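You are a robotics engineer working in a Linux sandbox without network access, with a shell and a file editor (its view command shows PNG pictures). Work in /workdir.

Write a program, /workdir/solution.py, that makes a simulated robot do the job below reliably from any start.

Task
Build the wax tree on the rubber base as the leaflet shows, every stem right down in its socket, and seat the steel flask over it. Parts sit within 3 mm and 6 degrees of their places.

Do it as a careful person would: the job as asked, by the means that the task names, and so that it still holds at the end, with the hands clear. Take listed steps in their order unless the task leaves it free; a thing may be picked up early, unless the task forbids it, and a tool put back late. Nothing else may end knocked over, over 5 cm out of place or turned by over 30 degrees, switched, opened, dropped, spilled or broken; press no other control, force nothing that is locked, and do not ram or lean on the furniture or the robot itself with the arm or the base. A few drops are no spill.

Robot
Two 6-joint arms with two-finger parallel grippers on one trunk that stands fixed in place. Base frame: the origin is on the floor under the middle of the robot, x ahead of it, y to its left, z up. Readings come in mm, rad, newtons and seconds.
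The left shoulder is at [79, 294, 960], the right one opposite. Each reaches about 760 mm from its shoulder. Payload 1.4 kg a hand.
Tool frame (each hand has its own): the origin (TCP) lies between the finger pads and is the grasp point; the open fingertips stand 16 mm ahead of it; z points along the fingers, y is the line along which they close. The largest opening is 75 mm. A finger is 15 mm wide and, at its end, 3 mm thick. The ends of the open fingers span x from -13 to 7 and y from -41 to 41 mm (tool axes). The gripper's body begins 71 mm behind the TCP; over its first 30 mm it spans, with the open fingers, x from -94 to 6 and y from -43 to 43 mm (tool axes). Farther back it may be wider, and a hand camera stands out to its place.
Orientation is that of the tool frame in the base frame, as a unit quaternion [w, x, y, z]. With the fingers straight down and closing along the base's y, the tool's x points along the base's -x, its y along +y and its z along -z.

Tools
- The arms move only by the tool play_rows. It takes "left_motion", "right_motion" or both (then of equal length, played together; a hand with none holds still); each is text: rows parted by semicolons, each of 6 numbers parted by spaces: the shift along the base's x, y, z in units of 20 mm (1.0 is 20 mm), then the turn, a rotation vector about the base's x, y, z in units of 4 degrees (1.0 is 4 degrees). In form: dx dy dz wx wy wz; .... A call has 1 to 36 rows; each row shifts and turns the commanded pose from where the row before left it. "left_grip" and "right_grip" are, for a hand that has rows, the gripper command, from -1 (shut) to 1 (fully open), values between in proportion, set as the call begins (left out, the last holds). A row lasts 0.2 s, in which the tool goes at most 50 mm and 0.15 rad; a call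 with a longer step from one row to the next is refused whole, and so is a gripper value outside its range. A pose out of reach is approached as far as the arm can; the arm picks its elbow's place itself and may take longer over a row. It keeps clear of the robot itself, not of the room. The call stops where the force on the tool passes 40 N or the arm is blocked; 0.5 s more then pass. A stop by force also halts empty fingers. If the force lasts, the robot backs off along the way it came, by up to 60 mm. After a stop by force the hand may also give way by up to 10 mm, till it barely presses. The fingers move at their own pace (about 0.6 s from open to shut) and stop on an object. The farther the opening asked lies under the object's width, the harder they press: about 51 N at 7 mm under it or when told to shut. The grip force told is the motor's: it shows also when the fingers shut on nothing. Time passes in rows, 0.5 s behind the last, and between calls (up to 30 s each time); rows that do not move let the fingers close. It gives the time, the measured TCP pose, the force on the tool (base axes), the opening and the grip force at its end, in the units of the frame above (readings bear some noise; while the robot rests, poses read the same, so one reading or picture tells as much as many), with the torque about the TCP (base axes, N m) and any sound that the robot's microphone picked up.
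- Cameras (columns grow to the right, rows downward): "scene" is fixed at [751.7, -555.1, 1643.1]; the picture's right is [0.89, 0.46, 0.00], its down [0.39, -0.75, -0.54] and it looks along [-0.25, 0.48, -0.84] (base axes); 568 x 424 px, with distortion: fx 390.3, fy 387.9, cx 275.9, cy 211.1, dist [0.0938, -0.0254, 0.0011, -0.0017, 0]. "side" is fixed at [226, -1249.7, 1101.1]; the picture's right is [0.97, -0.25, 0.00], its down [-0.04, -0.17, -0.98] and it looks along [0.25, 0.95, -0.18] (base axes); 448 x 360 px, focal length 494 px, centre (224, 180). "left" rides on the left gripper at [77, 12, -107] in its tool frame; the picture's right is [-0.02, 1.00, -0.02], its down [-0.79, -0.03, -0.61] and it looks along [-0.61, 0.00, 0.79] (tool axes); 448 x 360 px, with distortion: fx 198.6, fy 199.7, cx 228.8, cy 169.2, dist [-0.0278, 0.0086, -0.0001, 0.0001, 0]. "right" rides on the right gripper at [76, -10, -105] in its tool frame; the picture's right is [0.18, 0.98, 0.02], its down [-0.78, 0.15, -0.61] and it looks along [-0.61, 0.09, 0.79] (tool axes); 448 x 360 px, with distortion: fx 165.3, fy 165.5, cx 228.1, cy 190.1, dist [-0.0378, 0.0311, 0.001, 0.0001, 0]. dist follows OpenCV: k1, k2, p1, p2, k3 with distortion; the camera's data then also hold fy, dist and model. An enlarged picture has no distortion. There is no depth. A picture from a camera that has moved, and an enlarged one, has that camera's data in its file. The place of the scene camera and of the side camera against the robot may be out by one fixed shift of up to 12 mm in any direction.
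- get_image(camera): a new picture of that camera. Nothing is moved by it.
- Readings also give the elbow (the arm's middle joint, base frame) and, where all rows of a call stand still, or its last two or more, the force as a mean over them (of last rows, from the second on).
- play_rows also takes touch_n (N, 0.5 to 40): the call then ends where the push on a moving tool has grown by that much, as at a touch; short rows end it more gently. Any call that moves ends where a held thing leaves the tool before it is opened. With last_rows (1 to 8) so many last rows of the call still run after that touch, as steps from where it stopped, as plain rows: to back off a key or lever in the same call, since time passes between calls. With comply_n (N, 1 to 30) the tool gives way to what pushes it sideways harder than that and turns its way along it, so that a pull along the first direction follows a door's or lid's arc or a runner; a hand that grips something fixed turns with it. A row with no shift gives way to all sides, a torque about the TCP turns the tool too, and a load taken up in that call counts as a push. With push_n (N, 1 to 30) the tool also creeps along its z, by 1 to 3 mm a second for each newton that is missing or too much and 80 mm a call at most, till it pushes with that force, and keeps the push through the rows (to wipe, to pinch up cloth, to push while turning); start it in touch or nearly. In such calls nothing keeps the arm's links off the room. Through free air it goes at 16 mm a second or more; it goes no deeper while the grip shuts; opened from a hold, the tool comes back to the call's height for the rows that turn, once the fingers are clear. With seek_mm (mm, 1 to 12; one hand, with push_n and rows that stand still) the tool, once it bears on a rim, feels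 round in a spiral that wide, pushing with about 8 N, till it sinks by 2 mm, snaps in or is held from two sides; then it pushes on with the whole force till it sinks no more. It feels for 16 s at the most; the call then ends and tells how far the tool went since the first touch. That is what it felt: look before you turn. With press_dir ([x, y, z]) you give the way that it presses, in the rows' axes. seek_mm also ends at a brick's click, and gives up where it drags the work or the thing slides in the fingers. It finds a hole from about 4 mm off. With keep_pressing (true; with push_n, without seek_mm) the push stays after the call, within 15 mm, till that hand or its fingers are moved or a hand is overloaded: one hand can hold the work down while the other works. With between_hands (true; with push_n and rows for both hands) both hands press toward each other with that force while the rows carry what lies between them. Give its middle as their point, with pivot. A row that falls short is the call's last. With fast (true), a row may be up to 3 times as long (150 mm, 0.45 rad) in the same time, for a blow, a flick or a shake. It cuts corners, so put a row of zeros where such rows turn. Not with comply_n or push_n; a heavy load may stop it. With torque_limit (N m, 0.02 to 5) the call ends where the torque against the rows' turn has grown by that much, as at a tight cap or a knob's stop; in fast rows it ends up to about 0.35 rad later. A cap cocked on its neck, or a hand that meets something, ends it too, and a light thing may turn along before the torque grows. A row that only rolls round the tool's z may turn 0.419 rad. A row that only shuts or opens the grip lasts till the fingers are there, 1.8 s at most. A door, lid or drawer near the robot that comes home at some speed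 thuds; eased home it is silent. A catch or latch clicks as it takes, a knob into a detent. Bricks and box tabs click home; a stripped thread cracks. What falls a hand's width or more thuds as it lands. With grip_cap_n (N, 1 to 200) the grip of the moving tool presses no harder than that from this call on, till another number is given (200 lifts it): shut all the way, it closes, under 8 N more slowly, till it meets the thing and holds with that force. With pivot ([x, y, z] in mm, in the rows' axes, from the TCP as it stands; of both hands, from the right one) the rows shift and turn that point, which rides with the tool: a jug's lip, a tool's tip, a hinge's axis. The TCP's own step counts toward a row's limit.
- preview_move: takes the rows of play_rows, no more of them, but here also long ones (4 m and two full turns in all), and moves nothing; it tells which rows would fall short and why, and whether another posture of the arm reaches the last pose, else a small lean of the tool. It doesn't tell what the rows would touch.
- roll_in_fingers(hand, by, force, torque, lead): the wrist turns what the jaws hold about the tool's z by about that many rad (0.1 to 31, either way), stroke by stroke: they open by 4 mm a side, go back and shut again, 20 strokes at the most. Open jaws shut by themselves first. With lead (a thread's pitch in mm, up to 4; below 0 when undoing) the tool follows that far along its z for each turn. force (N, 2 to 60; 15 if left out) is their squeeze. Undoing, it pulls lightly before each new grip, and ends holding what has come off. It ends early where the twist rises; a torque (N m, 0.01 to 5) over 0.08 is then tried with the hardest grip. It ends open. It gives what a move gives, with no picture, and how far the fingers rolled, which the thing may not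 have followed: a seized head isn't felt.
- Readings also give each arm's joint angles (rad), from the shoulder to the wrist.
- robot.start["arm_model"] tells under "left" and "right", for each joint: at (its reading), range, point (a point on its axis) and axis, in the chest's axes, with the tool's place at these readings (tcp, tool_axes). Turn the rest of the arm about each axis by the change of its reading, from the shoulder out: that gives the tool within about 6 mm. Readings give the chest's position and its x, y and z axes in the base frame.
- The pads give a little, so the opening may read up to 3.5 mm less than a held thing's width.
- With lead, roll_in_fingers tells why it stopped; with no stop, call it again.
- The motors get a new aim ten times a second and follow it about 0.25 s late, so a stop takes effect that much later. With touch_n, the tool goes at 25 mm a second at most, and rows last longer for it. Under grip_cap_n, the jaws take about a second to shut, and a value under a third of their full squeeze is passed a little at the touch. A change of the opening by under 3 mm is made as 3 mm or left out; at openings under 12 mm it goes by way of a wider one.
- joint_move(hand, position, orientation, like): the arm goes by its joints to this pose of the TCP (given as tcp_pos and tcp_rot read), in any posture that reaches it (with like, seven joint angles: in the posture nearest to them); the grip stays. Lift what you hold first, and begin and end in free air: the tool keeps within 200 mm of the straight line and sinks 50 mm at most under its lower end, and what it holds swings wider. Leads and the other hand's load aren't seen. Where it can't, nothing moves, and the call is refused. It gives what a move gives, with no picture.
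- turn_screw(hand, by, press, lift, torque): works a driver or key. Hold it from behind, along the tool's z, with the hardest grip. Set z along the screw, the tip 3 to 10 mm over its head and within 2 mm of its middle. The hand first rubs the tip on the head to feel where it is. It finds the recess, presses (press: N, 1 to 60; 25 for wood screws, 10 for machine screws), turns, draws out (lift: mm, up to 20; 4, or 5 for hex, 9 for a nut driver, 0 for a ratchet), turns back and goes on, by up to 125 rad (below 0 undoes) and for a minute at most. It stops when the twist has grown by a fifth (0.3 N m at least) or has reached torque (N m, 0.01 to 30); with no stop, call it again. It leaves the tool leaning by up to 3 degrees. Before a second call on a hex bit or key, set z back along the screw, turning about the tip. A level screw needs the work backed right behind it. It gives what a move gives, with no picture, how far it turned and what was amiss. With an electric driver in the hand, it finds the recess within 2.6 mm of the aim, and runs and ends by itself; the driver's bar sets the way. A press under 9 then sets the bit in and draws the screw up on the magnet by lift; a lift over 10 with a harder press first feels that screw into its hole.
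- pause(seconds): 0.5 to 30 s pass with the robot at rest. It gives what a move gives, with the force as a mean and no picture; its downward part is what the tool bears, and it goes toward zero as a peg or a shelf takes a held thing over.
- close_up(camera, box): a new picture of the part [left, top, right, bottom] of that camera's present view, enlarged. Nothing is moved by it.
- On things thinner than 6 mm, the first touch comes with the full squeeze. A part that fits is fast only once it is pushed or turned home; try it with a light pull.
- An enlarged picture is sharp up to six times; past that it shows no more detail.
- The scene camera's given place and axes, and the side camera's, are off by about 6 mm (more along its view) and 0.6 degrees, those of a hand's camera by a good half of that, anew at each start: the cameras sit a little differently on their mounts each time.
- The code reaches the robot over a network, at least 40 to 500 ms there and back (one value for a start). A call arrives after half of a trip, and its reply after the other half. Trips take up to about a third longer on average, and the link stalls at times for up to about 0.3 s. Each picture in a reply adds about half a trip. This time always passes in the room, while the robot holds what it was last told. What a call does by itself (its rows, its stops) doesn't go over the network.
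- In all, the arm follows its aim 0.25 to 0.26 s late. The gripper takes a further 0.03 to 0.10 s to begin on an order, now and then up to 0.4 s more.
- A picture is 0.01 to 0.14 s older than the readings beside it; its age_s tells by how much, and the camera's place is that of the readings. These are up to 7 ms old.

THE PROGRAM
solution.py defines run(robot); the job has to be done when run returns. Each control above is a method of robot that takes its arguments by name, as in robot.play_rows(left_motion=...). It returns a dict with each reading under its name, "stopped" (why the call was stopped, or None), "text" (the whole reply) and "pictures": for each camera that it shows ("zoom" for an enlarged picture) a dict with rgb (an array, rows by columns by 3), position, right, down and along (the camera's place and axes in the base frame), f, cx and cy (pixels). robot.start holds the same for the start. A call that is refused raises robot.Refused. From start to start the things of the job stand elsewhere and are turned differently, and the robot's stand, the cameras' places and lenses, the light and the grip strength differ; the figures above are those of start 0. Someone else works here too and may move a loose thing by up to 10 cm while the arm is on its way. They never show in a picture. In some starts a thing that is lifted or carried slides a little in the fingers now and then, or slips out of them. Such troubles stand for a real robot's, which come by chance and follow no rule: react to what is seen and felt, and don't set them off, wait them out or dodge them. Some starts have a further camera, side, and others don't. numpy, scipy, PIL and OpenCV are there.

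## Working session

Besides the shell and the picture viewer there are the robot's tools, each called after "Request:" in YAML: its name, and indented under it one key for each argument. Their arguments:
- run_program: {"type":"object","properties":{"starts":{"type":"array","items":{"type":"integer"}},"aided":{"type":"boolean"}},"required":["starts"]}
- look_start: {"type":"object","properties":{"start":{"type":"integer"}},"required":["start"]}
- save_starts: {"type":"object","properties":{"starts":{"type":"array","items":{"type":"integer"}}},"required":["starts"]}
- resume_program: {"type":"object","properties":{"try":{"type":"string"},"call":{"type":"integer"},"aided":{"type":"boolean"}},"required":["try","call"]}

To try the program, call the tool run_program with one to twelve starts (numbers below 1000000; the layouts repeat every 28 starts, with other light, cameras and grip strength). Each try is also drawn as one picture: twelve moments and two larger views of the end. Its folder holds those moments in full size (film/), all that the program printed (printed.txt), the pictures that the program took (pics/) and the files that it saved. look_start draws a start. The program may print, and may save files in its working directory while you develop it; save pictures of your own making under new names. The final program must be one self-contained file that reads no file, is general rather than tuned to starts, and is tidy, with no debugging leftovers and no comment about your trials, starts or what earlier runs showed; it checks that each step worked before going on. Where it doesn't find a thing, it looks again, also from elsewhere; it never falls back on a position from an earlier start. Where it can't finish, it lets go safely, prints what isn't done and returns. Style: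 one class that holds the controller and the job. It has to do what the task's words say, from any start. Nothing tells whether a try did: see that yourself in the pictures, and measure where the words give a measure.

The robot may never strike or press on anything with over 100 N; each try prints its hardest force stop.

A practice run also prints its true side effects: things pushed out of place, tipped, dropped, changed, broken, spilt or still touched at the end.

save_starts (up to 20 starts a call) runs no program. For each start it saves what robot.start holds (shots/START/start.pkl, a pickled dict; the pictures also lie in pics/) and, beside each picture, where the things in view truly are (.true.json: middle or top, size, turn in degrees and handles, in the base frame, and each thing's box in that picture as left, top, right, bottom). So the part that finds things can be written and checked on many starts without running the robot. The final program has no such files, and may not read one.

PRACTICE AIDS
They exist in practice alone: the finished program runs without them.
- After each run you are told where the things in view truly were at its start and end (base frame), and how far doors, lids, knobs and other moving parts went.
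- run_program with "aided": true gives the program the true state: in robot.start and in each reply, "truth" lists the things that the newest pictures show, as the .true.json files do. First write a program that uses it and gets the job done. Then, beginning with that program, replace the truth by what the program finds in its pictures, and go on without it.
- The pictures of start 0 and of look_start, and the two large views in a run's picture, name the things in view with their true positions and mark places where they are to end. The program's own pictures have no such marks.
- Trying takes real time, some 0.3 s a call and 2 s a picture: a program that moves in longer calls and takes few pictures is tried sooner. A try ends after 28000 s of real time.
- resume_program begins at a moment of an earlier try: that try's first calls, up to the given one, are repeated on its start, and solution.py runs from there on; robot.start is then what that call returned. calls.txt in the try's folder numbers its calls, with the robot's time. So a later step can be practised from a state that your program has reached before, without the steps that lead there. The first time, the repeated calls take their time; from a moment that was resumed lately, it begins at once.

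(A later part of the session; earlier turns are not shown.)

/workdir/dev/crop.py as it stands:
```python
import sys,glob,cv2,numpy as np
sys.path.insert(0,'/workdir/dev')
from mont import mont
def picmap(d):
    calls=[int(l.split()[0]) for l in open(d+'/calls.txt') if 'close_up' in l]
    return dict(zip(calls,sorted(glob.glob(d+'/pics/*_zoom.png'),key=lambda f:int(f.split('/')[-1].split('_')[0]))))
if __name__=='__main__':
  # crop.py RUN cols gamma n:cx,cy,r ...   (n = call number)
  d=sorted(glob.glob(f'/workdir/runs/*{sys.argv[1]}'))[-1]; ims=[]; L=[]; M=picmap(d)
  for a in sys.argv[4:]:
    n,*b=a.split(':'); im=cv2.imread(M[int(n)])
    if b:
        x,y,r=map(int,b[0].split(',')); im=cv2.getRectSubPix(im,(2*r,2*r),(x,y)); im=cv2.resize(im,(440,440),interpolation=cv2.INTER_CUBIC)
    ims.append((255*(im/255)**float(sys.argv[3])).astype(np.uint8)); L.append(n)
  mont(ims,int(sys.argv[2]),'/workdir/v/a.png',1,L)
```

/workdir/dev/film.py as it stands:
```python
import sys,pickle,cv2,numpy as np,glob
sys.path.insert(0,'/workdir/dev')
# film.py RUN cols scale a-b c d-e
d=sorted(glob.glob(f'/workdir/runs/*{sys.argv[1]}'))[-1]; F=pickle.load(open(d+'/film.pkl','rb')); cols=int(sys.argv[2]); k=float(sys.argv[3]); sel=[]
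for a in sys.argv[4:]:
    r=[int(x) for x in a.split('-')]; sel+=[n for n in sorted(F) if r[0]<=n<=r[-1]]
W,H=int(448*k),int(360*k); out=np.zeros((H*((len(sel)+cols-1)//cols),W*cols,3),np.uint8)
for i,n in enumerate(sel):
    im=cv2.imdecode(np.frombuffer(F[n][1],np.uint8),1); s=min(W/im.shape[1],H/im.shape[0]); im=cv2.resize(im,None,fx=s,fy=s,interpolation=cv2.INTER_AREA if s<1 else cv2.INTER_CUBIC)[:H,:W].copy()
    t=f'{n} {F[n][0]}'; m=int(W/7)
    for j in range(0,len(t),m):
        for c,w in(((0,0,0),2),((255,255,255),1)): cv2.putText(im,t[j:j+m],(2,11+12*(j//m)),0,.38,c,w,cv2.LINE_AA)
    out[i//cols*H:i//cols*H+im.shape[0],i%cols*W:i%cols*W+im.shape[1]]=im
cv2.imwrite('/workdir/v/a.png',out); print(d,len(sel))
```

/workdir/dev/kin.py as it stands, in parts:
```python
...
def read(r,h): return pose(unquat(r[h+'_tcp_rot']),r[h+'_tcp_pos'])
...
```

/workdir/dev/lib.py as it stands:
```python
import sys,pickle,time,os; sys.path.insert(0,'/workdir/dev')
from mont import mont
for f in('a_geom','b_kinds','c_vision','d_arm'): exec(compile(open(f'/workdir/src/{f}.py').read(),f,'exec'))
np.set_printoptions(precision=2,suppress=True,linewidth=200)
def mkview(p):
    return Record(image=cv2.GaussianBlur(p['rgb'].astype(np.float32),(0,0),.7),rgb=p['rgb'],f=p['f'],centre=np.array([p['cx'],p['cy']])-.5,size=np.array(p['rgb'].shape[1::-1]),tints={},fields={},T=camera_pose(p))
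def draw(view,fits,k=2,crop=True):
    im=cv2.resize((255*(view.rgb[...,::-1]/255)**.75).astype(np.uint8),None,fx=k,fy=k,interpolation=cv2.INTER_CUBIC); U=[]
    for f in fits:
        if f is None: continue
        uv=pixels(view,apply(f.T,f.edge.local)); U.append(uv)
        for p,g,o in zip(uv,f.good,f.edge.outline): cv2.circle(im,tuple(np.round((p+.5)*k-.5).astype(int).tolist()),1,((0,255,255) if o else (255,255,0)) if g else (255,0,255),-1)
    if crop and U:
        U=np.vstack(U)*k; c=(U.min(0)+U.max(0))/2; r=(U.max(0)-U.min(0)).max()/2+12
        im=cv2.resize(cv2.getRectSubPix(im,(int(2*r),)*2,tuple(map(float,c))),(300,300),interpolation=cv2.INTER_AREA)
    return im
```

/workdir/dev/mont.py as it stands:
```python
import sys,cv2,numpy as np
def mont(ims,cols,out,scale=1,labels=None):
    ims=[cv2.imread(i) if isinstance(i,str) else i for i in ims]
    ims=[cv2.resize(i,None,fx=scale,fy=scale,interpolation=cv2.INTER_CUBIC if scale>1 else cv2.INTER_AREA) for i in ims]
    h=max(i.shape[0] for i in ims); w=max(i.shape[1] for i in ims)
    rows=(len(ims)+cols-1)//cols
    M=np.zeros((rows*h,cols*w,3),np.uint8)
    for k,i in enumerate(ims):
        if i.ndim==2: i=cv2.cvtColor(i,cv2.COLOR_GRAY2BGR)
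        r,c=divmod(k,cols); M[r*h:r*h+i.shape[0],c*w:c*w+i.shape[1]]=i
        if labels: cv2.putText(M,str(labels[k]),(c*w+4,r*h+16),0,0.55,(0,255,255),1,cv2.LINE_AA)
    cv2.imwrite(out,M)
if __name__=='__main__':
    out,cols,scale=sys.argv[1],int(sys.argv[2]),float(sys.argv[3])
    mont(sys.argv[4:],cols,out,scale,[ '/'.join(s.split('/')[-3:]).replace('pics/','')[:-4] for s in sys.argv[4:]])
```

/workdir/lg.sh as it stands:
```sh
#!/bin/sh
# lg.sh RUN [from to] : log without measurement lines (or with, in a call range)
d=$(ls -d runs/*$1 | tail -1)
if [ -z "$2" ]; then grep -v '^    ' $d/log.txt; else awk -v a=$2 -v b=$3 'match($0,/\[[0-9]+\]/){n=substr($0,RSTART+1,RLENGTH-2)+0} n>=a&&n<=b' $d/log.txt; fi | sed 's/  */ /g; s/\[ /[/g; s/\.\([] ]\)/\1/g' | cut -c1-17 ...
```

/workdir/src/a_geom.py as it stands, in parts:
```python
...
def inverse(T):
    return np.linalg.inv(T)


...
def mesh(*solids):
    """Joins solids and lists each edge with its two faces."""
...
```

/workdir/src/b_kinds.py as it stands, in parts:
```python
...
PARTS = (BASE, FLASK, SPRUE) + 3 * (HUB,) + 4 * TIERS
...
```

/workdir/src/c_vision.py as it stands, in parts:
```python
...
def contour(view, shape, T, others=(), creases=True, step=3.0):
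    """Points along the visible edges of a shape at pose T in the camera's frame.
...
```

View /workdir/v/a.png

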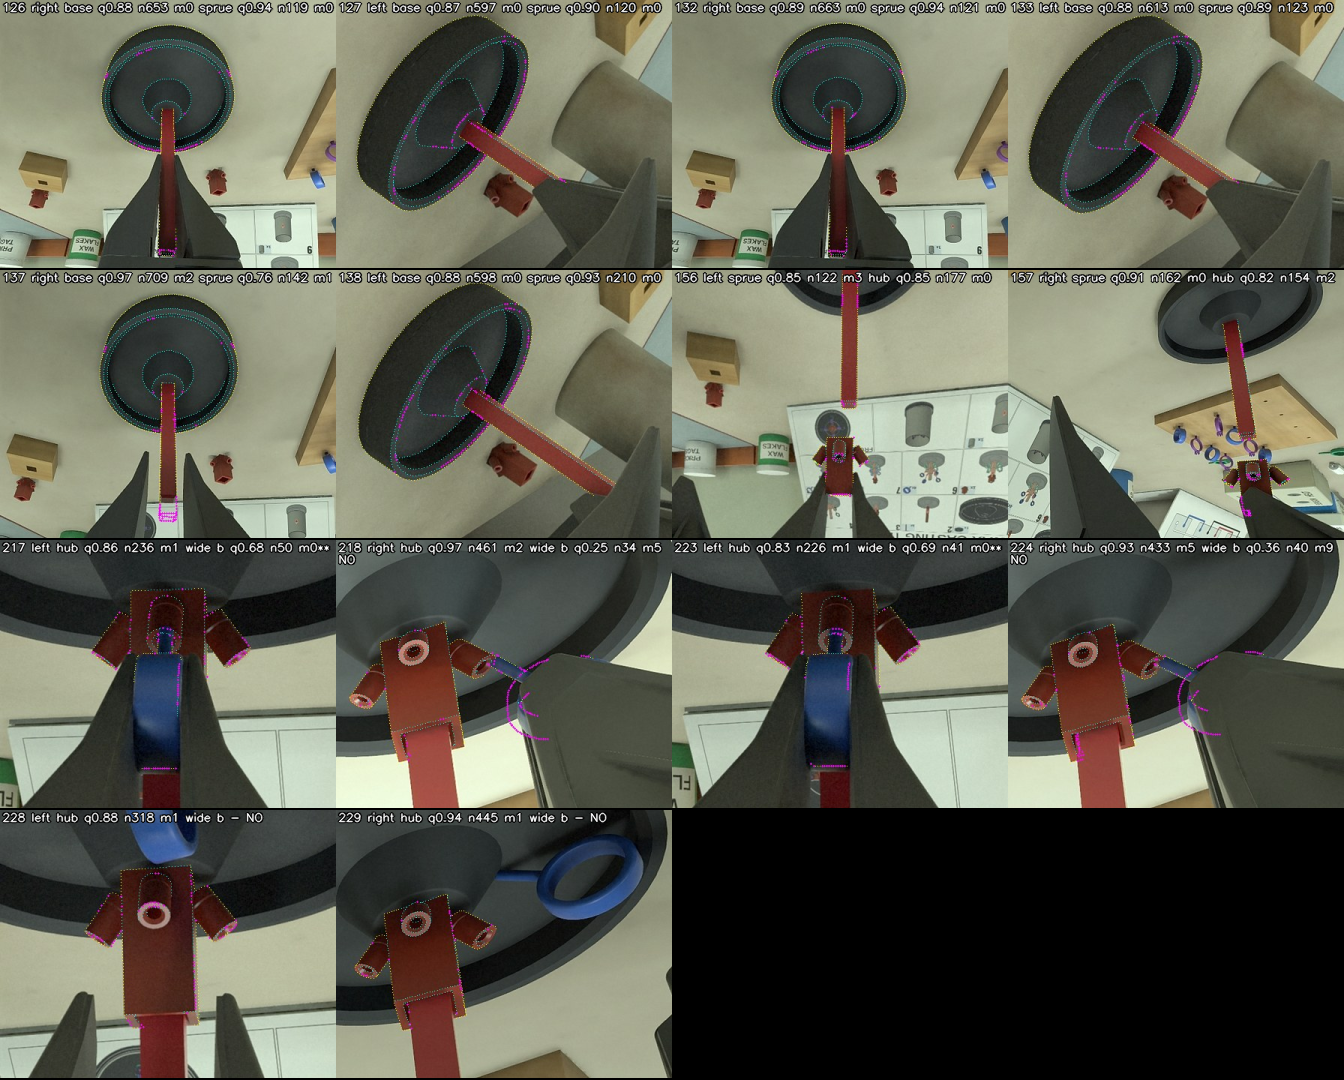

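```bash
cd /workdir && ./lg.sh 021_start8 200 229 | cut -c1-120; python3 dev/film.py 021_start8 4 0.9 205-215 218 221 224
```

```text
 [201] left wide b q0.83 n151 m2 [1.3 -0.1 -0.7 0.3 -0.1 0.1]
 [202] right wide b q0.79 n55 m0* [0.4 0.3 -0.2 -0.4 0 -0.2]
 dock [202] [0.38 -0.19 -0.5 ] [-0.18 0.24 0.45]
 closed 7.8 35.1
 [205] left wide b q0.96 n103 m5 [0.6 -0.5 2.5 0.2 -0.3 1 ]
 [206] right wide b q0.76 n43 m0 [0 0.6 0.5 -0 -0.1 -0.1]
 in hand [1.27 0.45 1.54 0.33 0.6 0.92]
 [208] left hub q0.76 n278 m1 [-0.5 -2 1.1 -1.1 -0 -0.6]
 [208] left wide b q0.78 n48 m1* [1 -0.2 -1.5 -0.1 -0.5 0.2]
 [209] right hub q0.94 n398 m5 [0.2 -0.5 0.1 0.2 -0.1 1 ]
 [209] right wide b q0.50 n52 m2 NO [-1.3 -0 2 -0.8 -0.8 0.2]
 standoff [209] tip [1.95 0.27 30.02] ang [0.97 -0.57 -0.48] F [0.9, -0.7, 1.7] 7.8
 [211] left hub q0.70 n286 m1** [-0.3 0.5 0.8 -0.1 -0.1 -0.1]
 [211] left wide b q0.67 n54 m1** [0.6 -0 -0.5 -0.2 0.1 0.3]
 [212] right hub q0.92 n402 m2 [-0 -0.5 0.4 0.2 0 0.3]
 [212] right wide b q0.47 n60 m8 NO [-2.8 0.3 2.6 0.6 -0.6 -0.5]
 hover [212] tip [2.9 -2.47 9.76] ang [-0.69 -0.09 0.28] F [-2.1, 2.8, 0.2] 7.8
 [214] left hub q0.87 n267 m6 [-0.9 0.7 0.4 -0.4 0.1 0.9]
 [214] left wide b q0.68 n67 m1** [-0 0.1 0.1 0.2 0.3 0.2]
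 [215] right hub q0.95 n447 m1 [0 -0.5 0.4 0.2 0.1 0.1]
 [215] right wide b q0.53 n62 m12 NO [-2.8 -0 3.3 -0.3 -1.2 -0.7]
 hover [215] tip [0.05 -0 10.37] ang [-0.2 0.06 -0.62] F [-0.7, 0.8, 0.3] 7.8
 [217] left hub q0.86 n236 m1 [-0.3 0.1 0.3 -0.3 0.1 0.7]
 [217] left wide b q0.68 n50 m0** [0.1 0.1 0 0.1 -0.1 0.3]
 [218] right hub q0.97 n461 m2 [0.6 -0.5 0.3 0.3 -0.1 -0 ]
 [218] right wide b q0.25 n34 m5 NO [-2.1 0 1.6 0.2 1.9 -0.3]
 enter [218] tip [-0.09 0.26 4.67] ang [-0.38 -0 -0.94] F [-1.9, 2.3, 1.1] 7.8
 [220] left hub q0.85 n244 m1 [0 0.2 0.1 -0.2 -0.2 0.7]
 [220] left wide b q0.78 n44 m0* [0.3 0.1 -0.4 -0.2 2.1 0.9]
 [221] right hub q0.97 n443 m4 [1.2 -0.6 0.3 0.2 0 -0.4]
 [221] right wide b q0.32 n32 m6 NO [-2.5 0.2 2.5 0.3 0.4 -0.1]
 push0 [221] tip [-0.47 0.24 4.1 ] ang [-0.28 2.38 -0.28] F [-2.9, 3.0, 2.8] 7.8
 [223] left hub q0.83 n226 m1 [0.4 0 -0 -0 -0.8 0.7]
 [223] left wide b q0.69 n41 m0** [-0.2 0 0.3 -0.1 0.3 0 ]
 [224] right hub q0.93 n433 m5 [1.3 -0.4 0.1 0.1 0.3 -0 ]
 [224] right wide b q0.36 n40 m9 NO [-2.8 -0.1 1.7 0 -2.1 -0.6]
 push3 [224] tip [-0.79 0.16 4.47] ang [0.02 1.13 -1.69] F [-2.0, 1.9, 5.4] 7.8
 [228] left hub q0.88 n318 m1 [-1.6 -2 0.9 -0.2 0.4 -0.7]
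 [228] left wide b - NO 
 [229] right hub q0.94 n445 m1 [0.4 0.1 0.1 0.2 0.3 0.1]
 [229] right wide b - NO 
Traceback (most recent call last):
 File "solution.py", line 1434, in run
 try: main(b)
 ~~~~^^^
 File "solution.py", line 1473, in main
 try: carry(b,kind,h,SOCKETS[k]@shift(-kind.tip-8*Z),8)
 ~~~~~^^^^^^^^^^^^^^^^^^^^^^^^^^^^^^^^^^^^^^^^^^^^
 File "solution.py", line 1466, in carry
 b.insert(a,seats[s])
 ~~~~~~~~^^^^^^^^^^^^
 File "solution.py", line 1367, in insert
 check(1.5, "released")
 ~~~~~^^^^^^^^^^^^^^^^^
 File "solution.py", line 1330, in check
 raise RuntimeError(f"the {kind.name} or the {seat.parent.kind.name} is not where it was")
RuntimeError: the wide band or the hub is not where it was

/workdir/runs/021_start8 11
```

View /workdir/v/a.png

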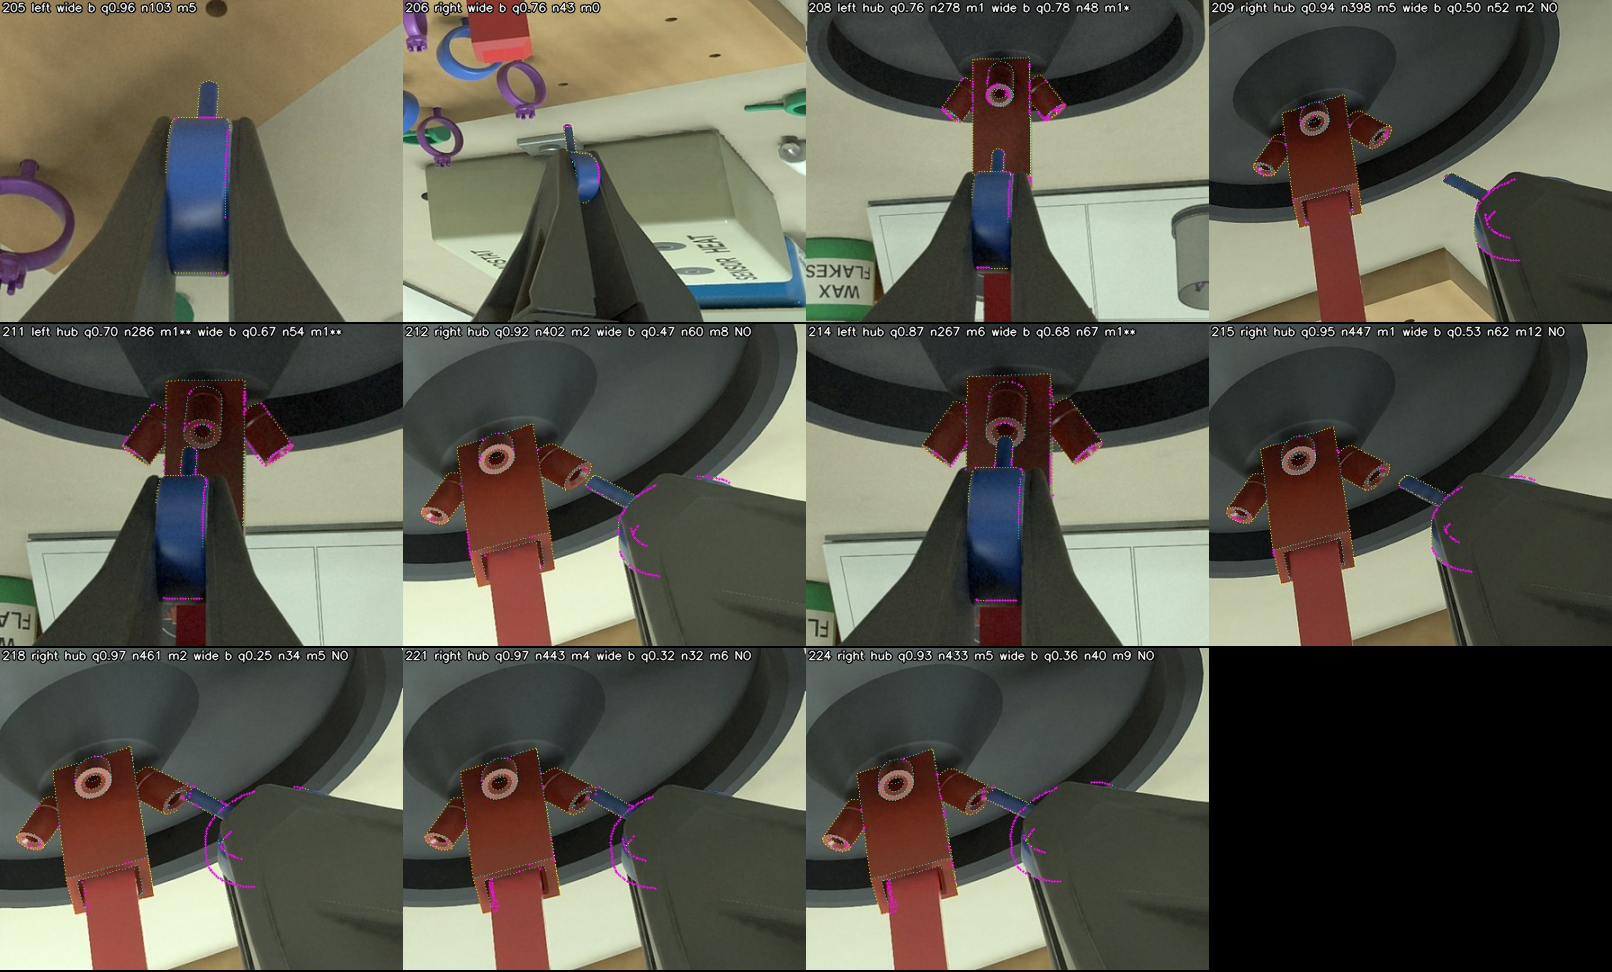

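```bash
cd /workdir && grep -h "err \[" runs/0{19,20,21}*/log.txt | grep -v friction | awk 'NR%2==0' | sed 's/.*err \[[^]]*\]//' | cut -c1-60
cat > dev/fdraw.py <<'E'
# fdraw.py RUN cols n n n : predicted scenery outlines in pictures
exec(open('/workdir/dev/lib.py').read())
import glob
from crop import picmap
d=sorted(glob.glob(f'/workdir/runs/*{sys.argv[1]}'))[-1]; M=picmap(d); C=pickle.load(open(d+'/cases.pkl','rb')); st,tape=pickle.load(open(d+'/tape.pkl','rb'))
ims=[];L=[]
for n in map(int,sys.argv[3:]):
    c=[c for c in C if c[0]==n][-1]; p=dict(tape[n-1][2]['pictures']['zoom']); p['rgb']=cv2.imread(M[n])[...,::-1].copy(); v=mkview(p)
    im=draw(v,[],2)
    kind=[k for k in PARTS if k.name==c[2]][0]
    for sh,T,col in [(mesh((i[0],i[1])),inverse(c[5])@i[2],(0,255,0)) for i in c[7] if len(i[0])==56]+[(kind.shape,c[3],(0,255,255))]:
        e=contour(v,sh,T,step=1.5)
        for q in e.uv: cv2.circle(im,tuple(np.round((q+.5)*2-.5).astype(int).tolist()),1,col,-1)
    ims.append(im);L.append(str(n))
mont(ims,int(sys.argv[2]),'/workdir/v/a.png',.6,L)
E
python3 dev/fdraw.py 021_start8 3 199 202 206 215 214 153
```

```text
 [-2.92 -1.64  3.31 -0.01 -0.    0.01] 741.0945798047779
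 [-2.52 -7.69 -5.32 -0.   -0.   -0.  ] 740.8022937050897
 [-2.85 -3.17 -2.17 -0.   -0.01 -0.  ] 738.5524989069569
 [ 0.64 -4.98  1.14 -0.    0.   -0.  ] 740.867803109193
 [-2.68 -1.76  3.17 -0.01 -0.    0.01] 740.6431111106341
 [-2.52 -7.73 -5.28 -0.   -0.   -0.  ] 740.4782015117252
 [-3.2  -3.3  -2.19 -0.   -0.   -0.  ] 738.1870625382924
 [ 0.82 -5.09  1.68 -0.    0.   -0.  ] 740.3996709671151
```

View /workdir/v/a.png

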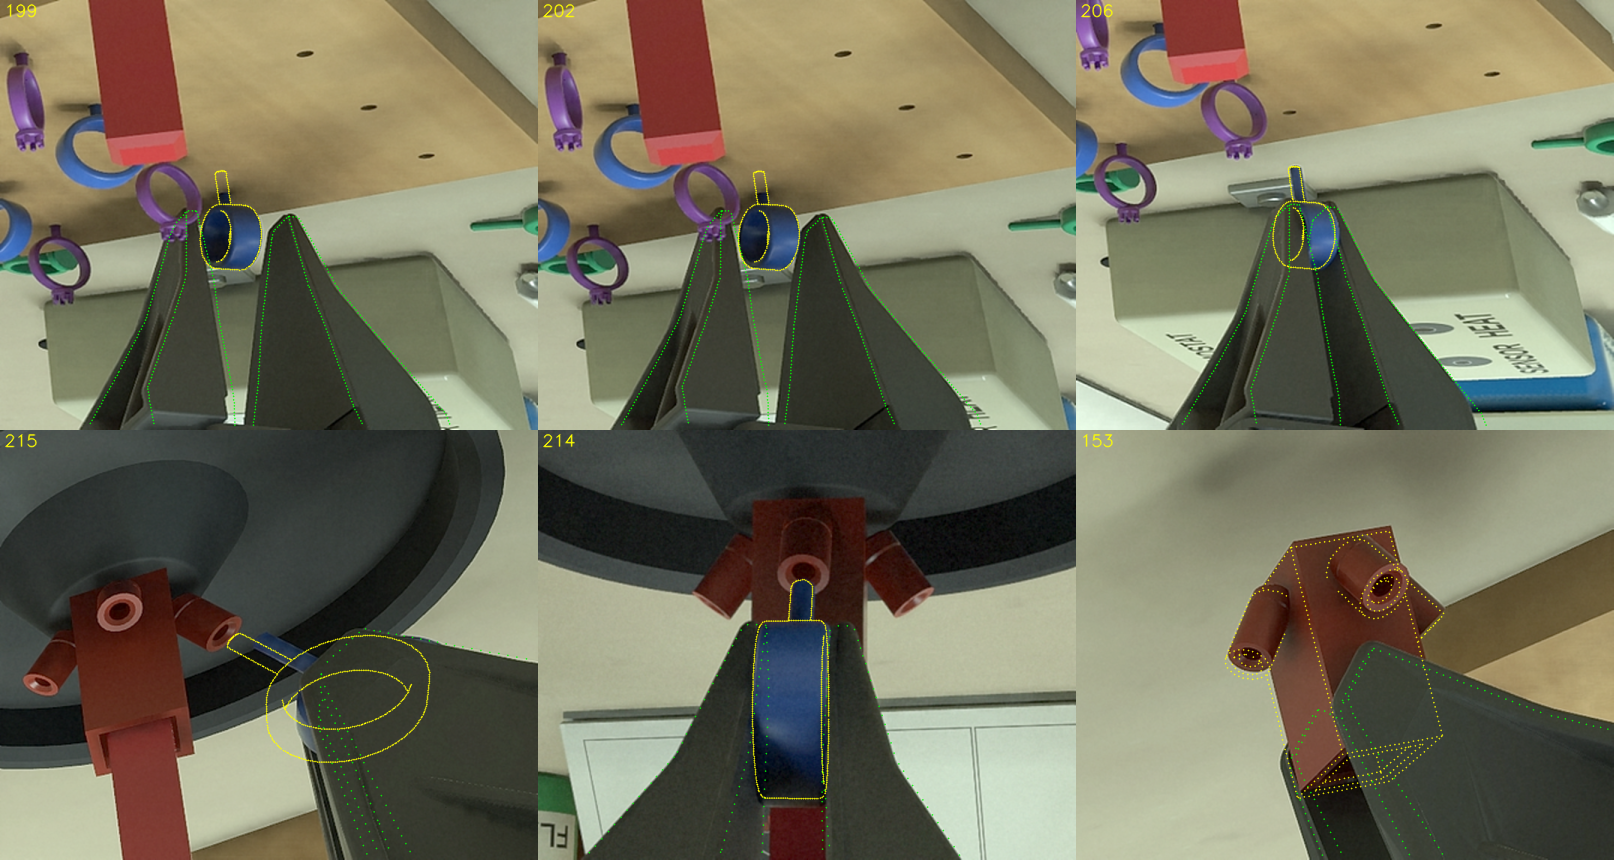

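```bash
cd /workdir && ./lg.sh 021_start13 266 292 | cut -c1-110 | head -32; python3 dev/film.py 021_start13 4 0.8 270-287
```

```text
 [266] left solita q0.76 n244 m1* [-0.7 0.3 -0.1 -0.1 -1.9 0.1]
 [267] right solita q0.68 n86 m1** [-0.4 0.3 0.5 0.1 0.1 0 ]
 dock [267] [-0.39 0.12 0.44] [0.19 -1.96 0.05]
 closed 5.5 21.6
 [270] left solita q0.69 n194 m2** [0.7 0 -0.7 0.4 -2.2 2.2]
 [271] right solita q0.53 n40 m0 NO [-0.4 -0.1 0 -0 1.7 0.1]
 in hand [-0.52 0.2 0.26 1.11 -4.13 1.94]
 [274] left hub q0.88 n231 m3 [-3.4 0.3 0.3 -0.7 -0.1 -0.2]
 [274] left solita q0.81 n87 m0 [0.3 -0 -0 -0 -0.2 0 ]
 [275] right hub q0.68 n129 m0** [-0.8 2.2 -1.3 0 0.1 0.1]
 [275] right solita q0.92 n61 m10 [1.4 -0.1 1 0.4 3.1 0 ]
 standoff [275] tip [-0.15 -4.05 28.08] ang [0.05 1.29 0.12] F [-2.1, 2.7, 0.8] 5.5
 [277] left hub q0.91 n385 m2 [-0.9 0.2 1.6 -0.3 0 0.2]
 [277] left solita - NO 
 [278] right hub q0.77 n134 m1 [0.7 0.2 -0.2 0.1 -0 -0.2]
 [278] right solita q0.82 n56 m1 [0.6 -0.3 0.4 0.1 0.2 0 ]
 hover [278] tip [-0.33 0.18 10.09] ang [0.01 0.04 -0.13] F [4.2, -3.8, -0.8] 5.5
 [280] left hub q0.95 n420 m3 [-0.4 0.7 0.8 0.8 -0.1 1.4]
 [280] left solita - NO 
 [281] right hub q0.65 n119 m0** [0.4 -0.1 -0.1 0.2 0 -0.1]
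 [281] right solita q0.98 n54 m2 [0.4 -0.6 0.6 0 0.5 0.1]
 enter [281] tip [0 -0.02 6.27] ang [-0.72 1.75 -1.31] F [2.8, -2.4, 0.2] 5.5
 [283] left hub q0.91 n394 m12 [1.1 -0.3 -0.1 -0.8 0.4 -3.6]
 [283] left solita - NO 
 [284] right hub q0.84 n116 m1 [-0 0.4 -0.1 0 -0 -0.3]
 [284] right solita q0.94 n60 m2 [1 -0.3 0.3 0 0.5 -0 ]
 push0 [284] tip [1.41 3.31 8.96] ang [2.49 0.52 2.45] F [-1.9, 2.3, 0.2] 5.5
 [286] left hub q0.92 n392 m5 [-1.5 1.4 1 1.4 -0.3 -0.6]
 [286] left solita - NO 
 [287] right hub q0.76 n123 m0* [0.8 0.4 0 0.6 0.4 -0.7]
 [287] right solita q0.87 n53 m4 [1 -0.5 0.3 -0 -2.5 0.1]
 push3 [287] tip [0.64 4.2 9.35] ang [1.73 0.96 0.65] F [2.3, -0.4, 0.8] 5.5
/workdir/runs/021_start13 12
```

View /workdir/v/a.png

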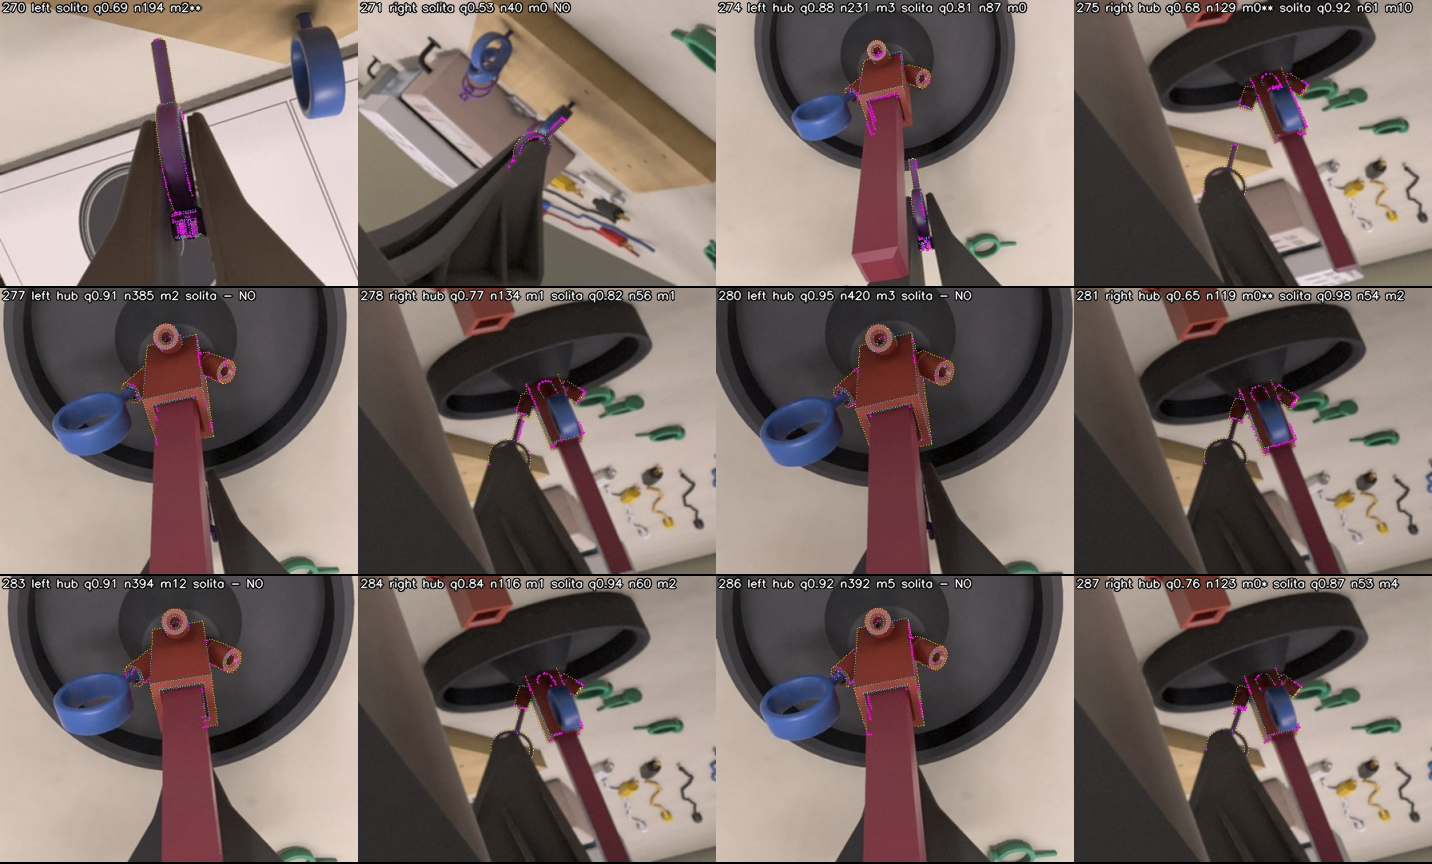

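```bash
cd /workdir
python3 - <<'E'
import cv2,numpy as np,glob
ims=[cv2.resize(cv2.imread(sorted(glob.glob(f'/workdir/shots/{s}/pics/*scene.png'))[0]),None,fx=.7,fy=.7,interpolation=cv2.INTER_AREA) for s in (1,3,6,10,12,14,17,18,21,24,25,26)]
cv2.imwrite('/workdir/v/a.png',np.vstack([np.hstack(ims[i:i+4]) for i in (0,4,8)]))
E
```

```text
(no output)
```

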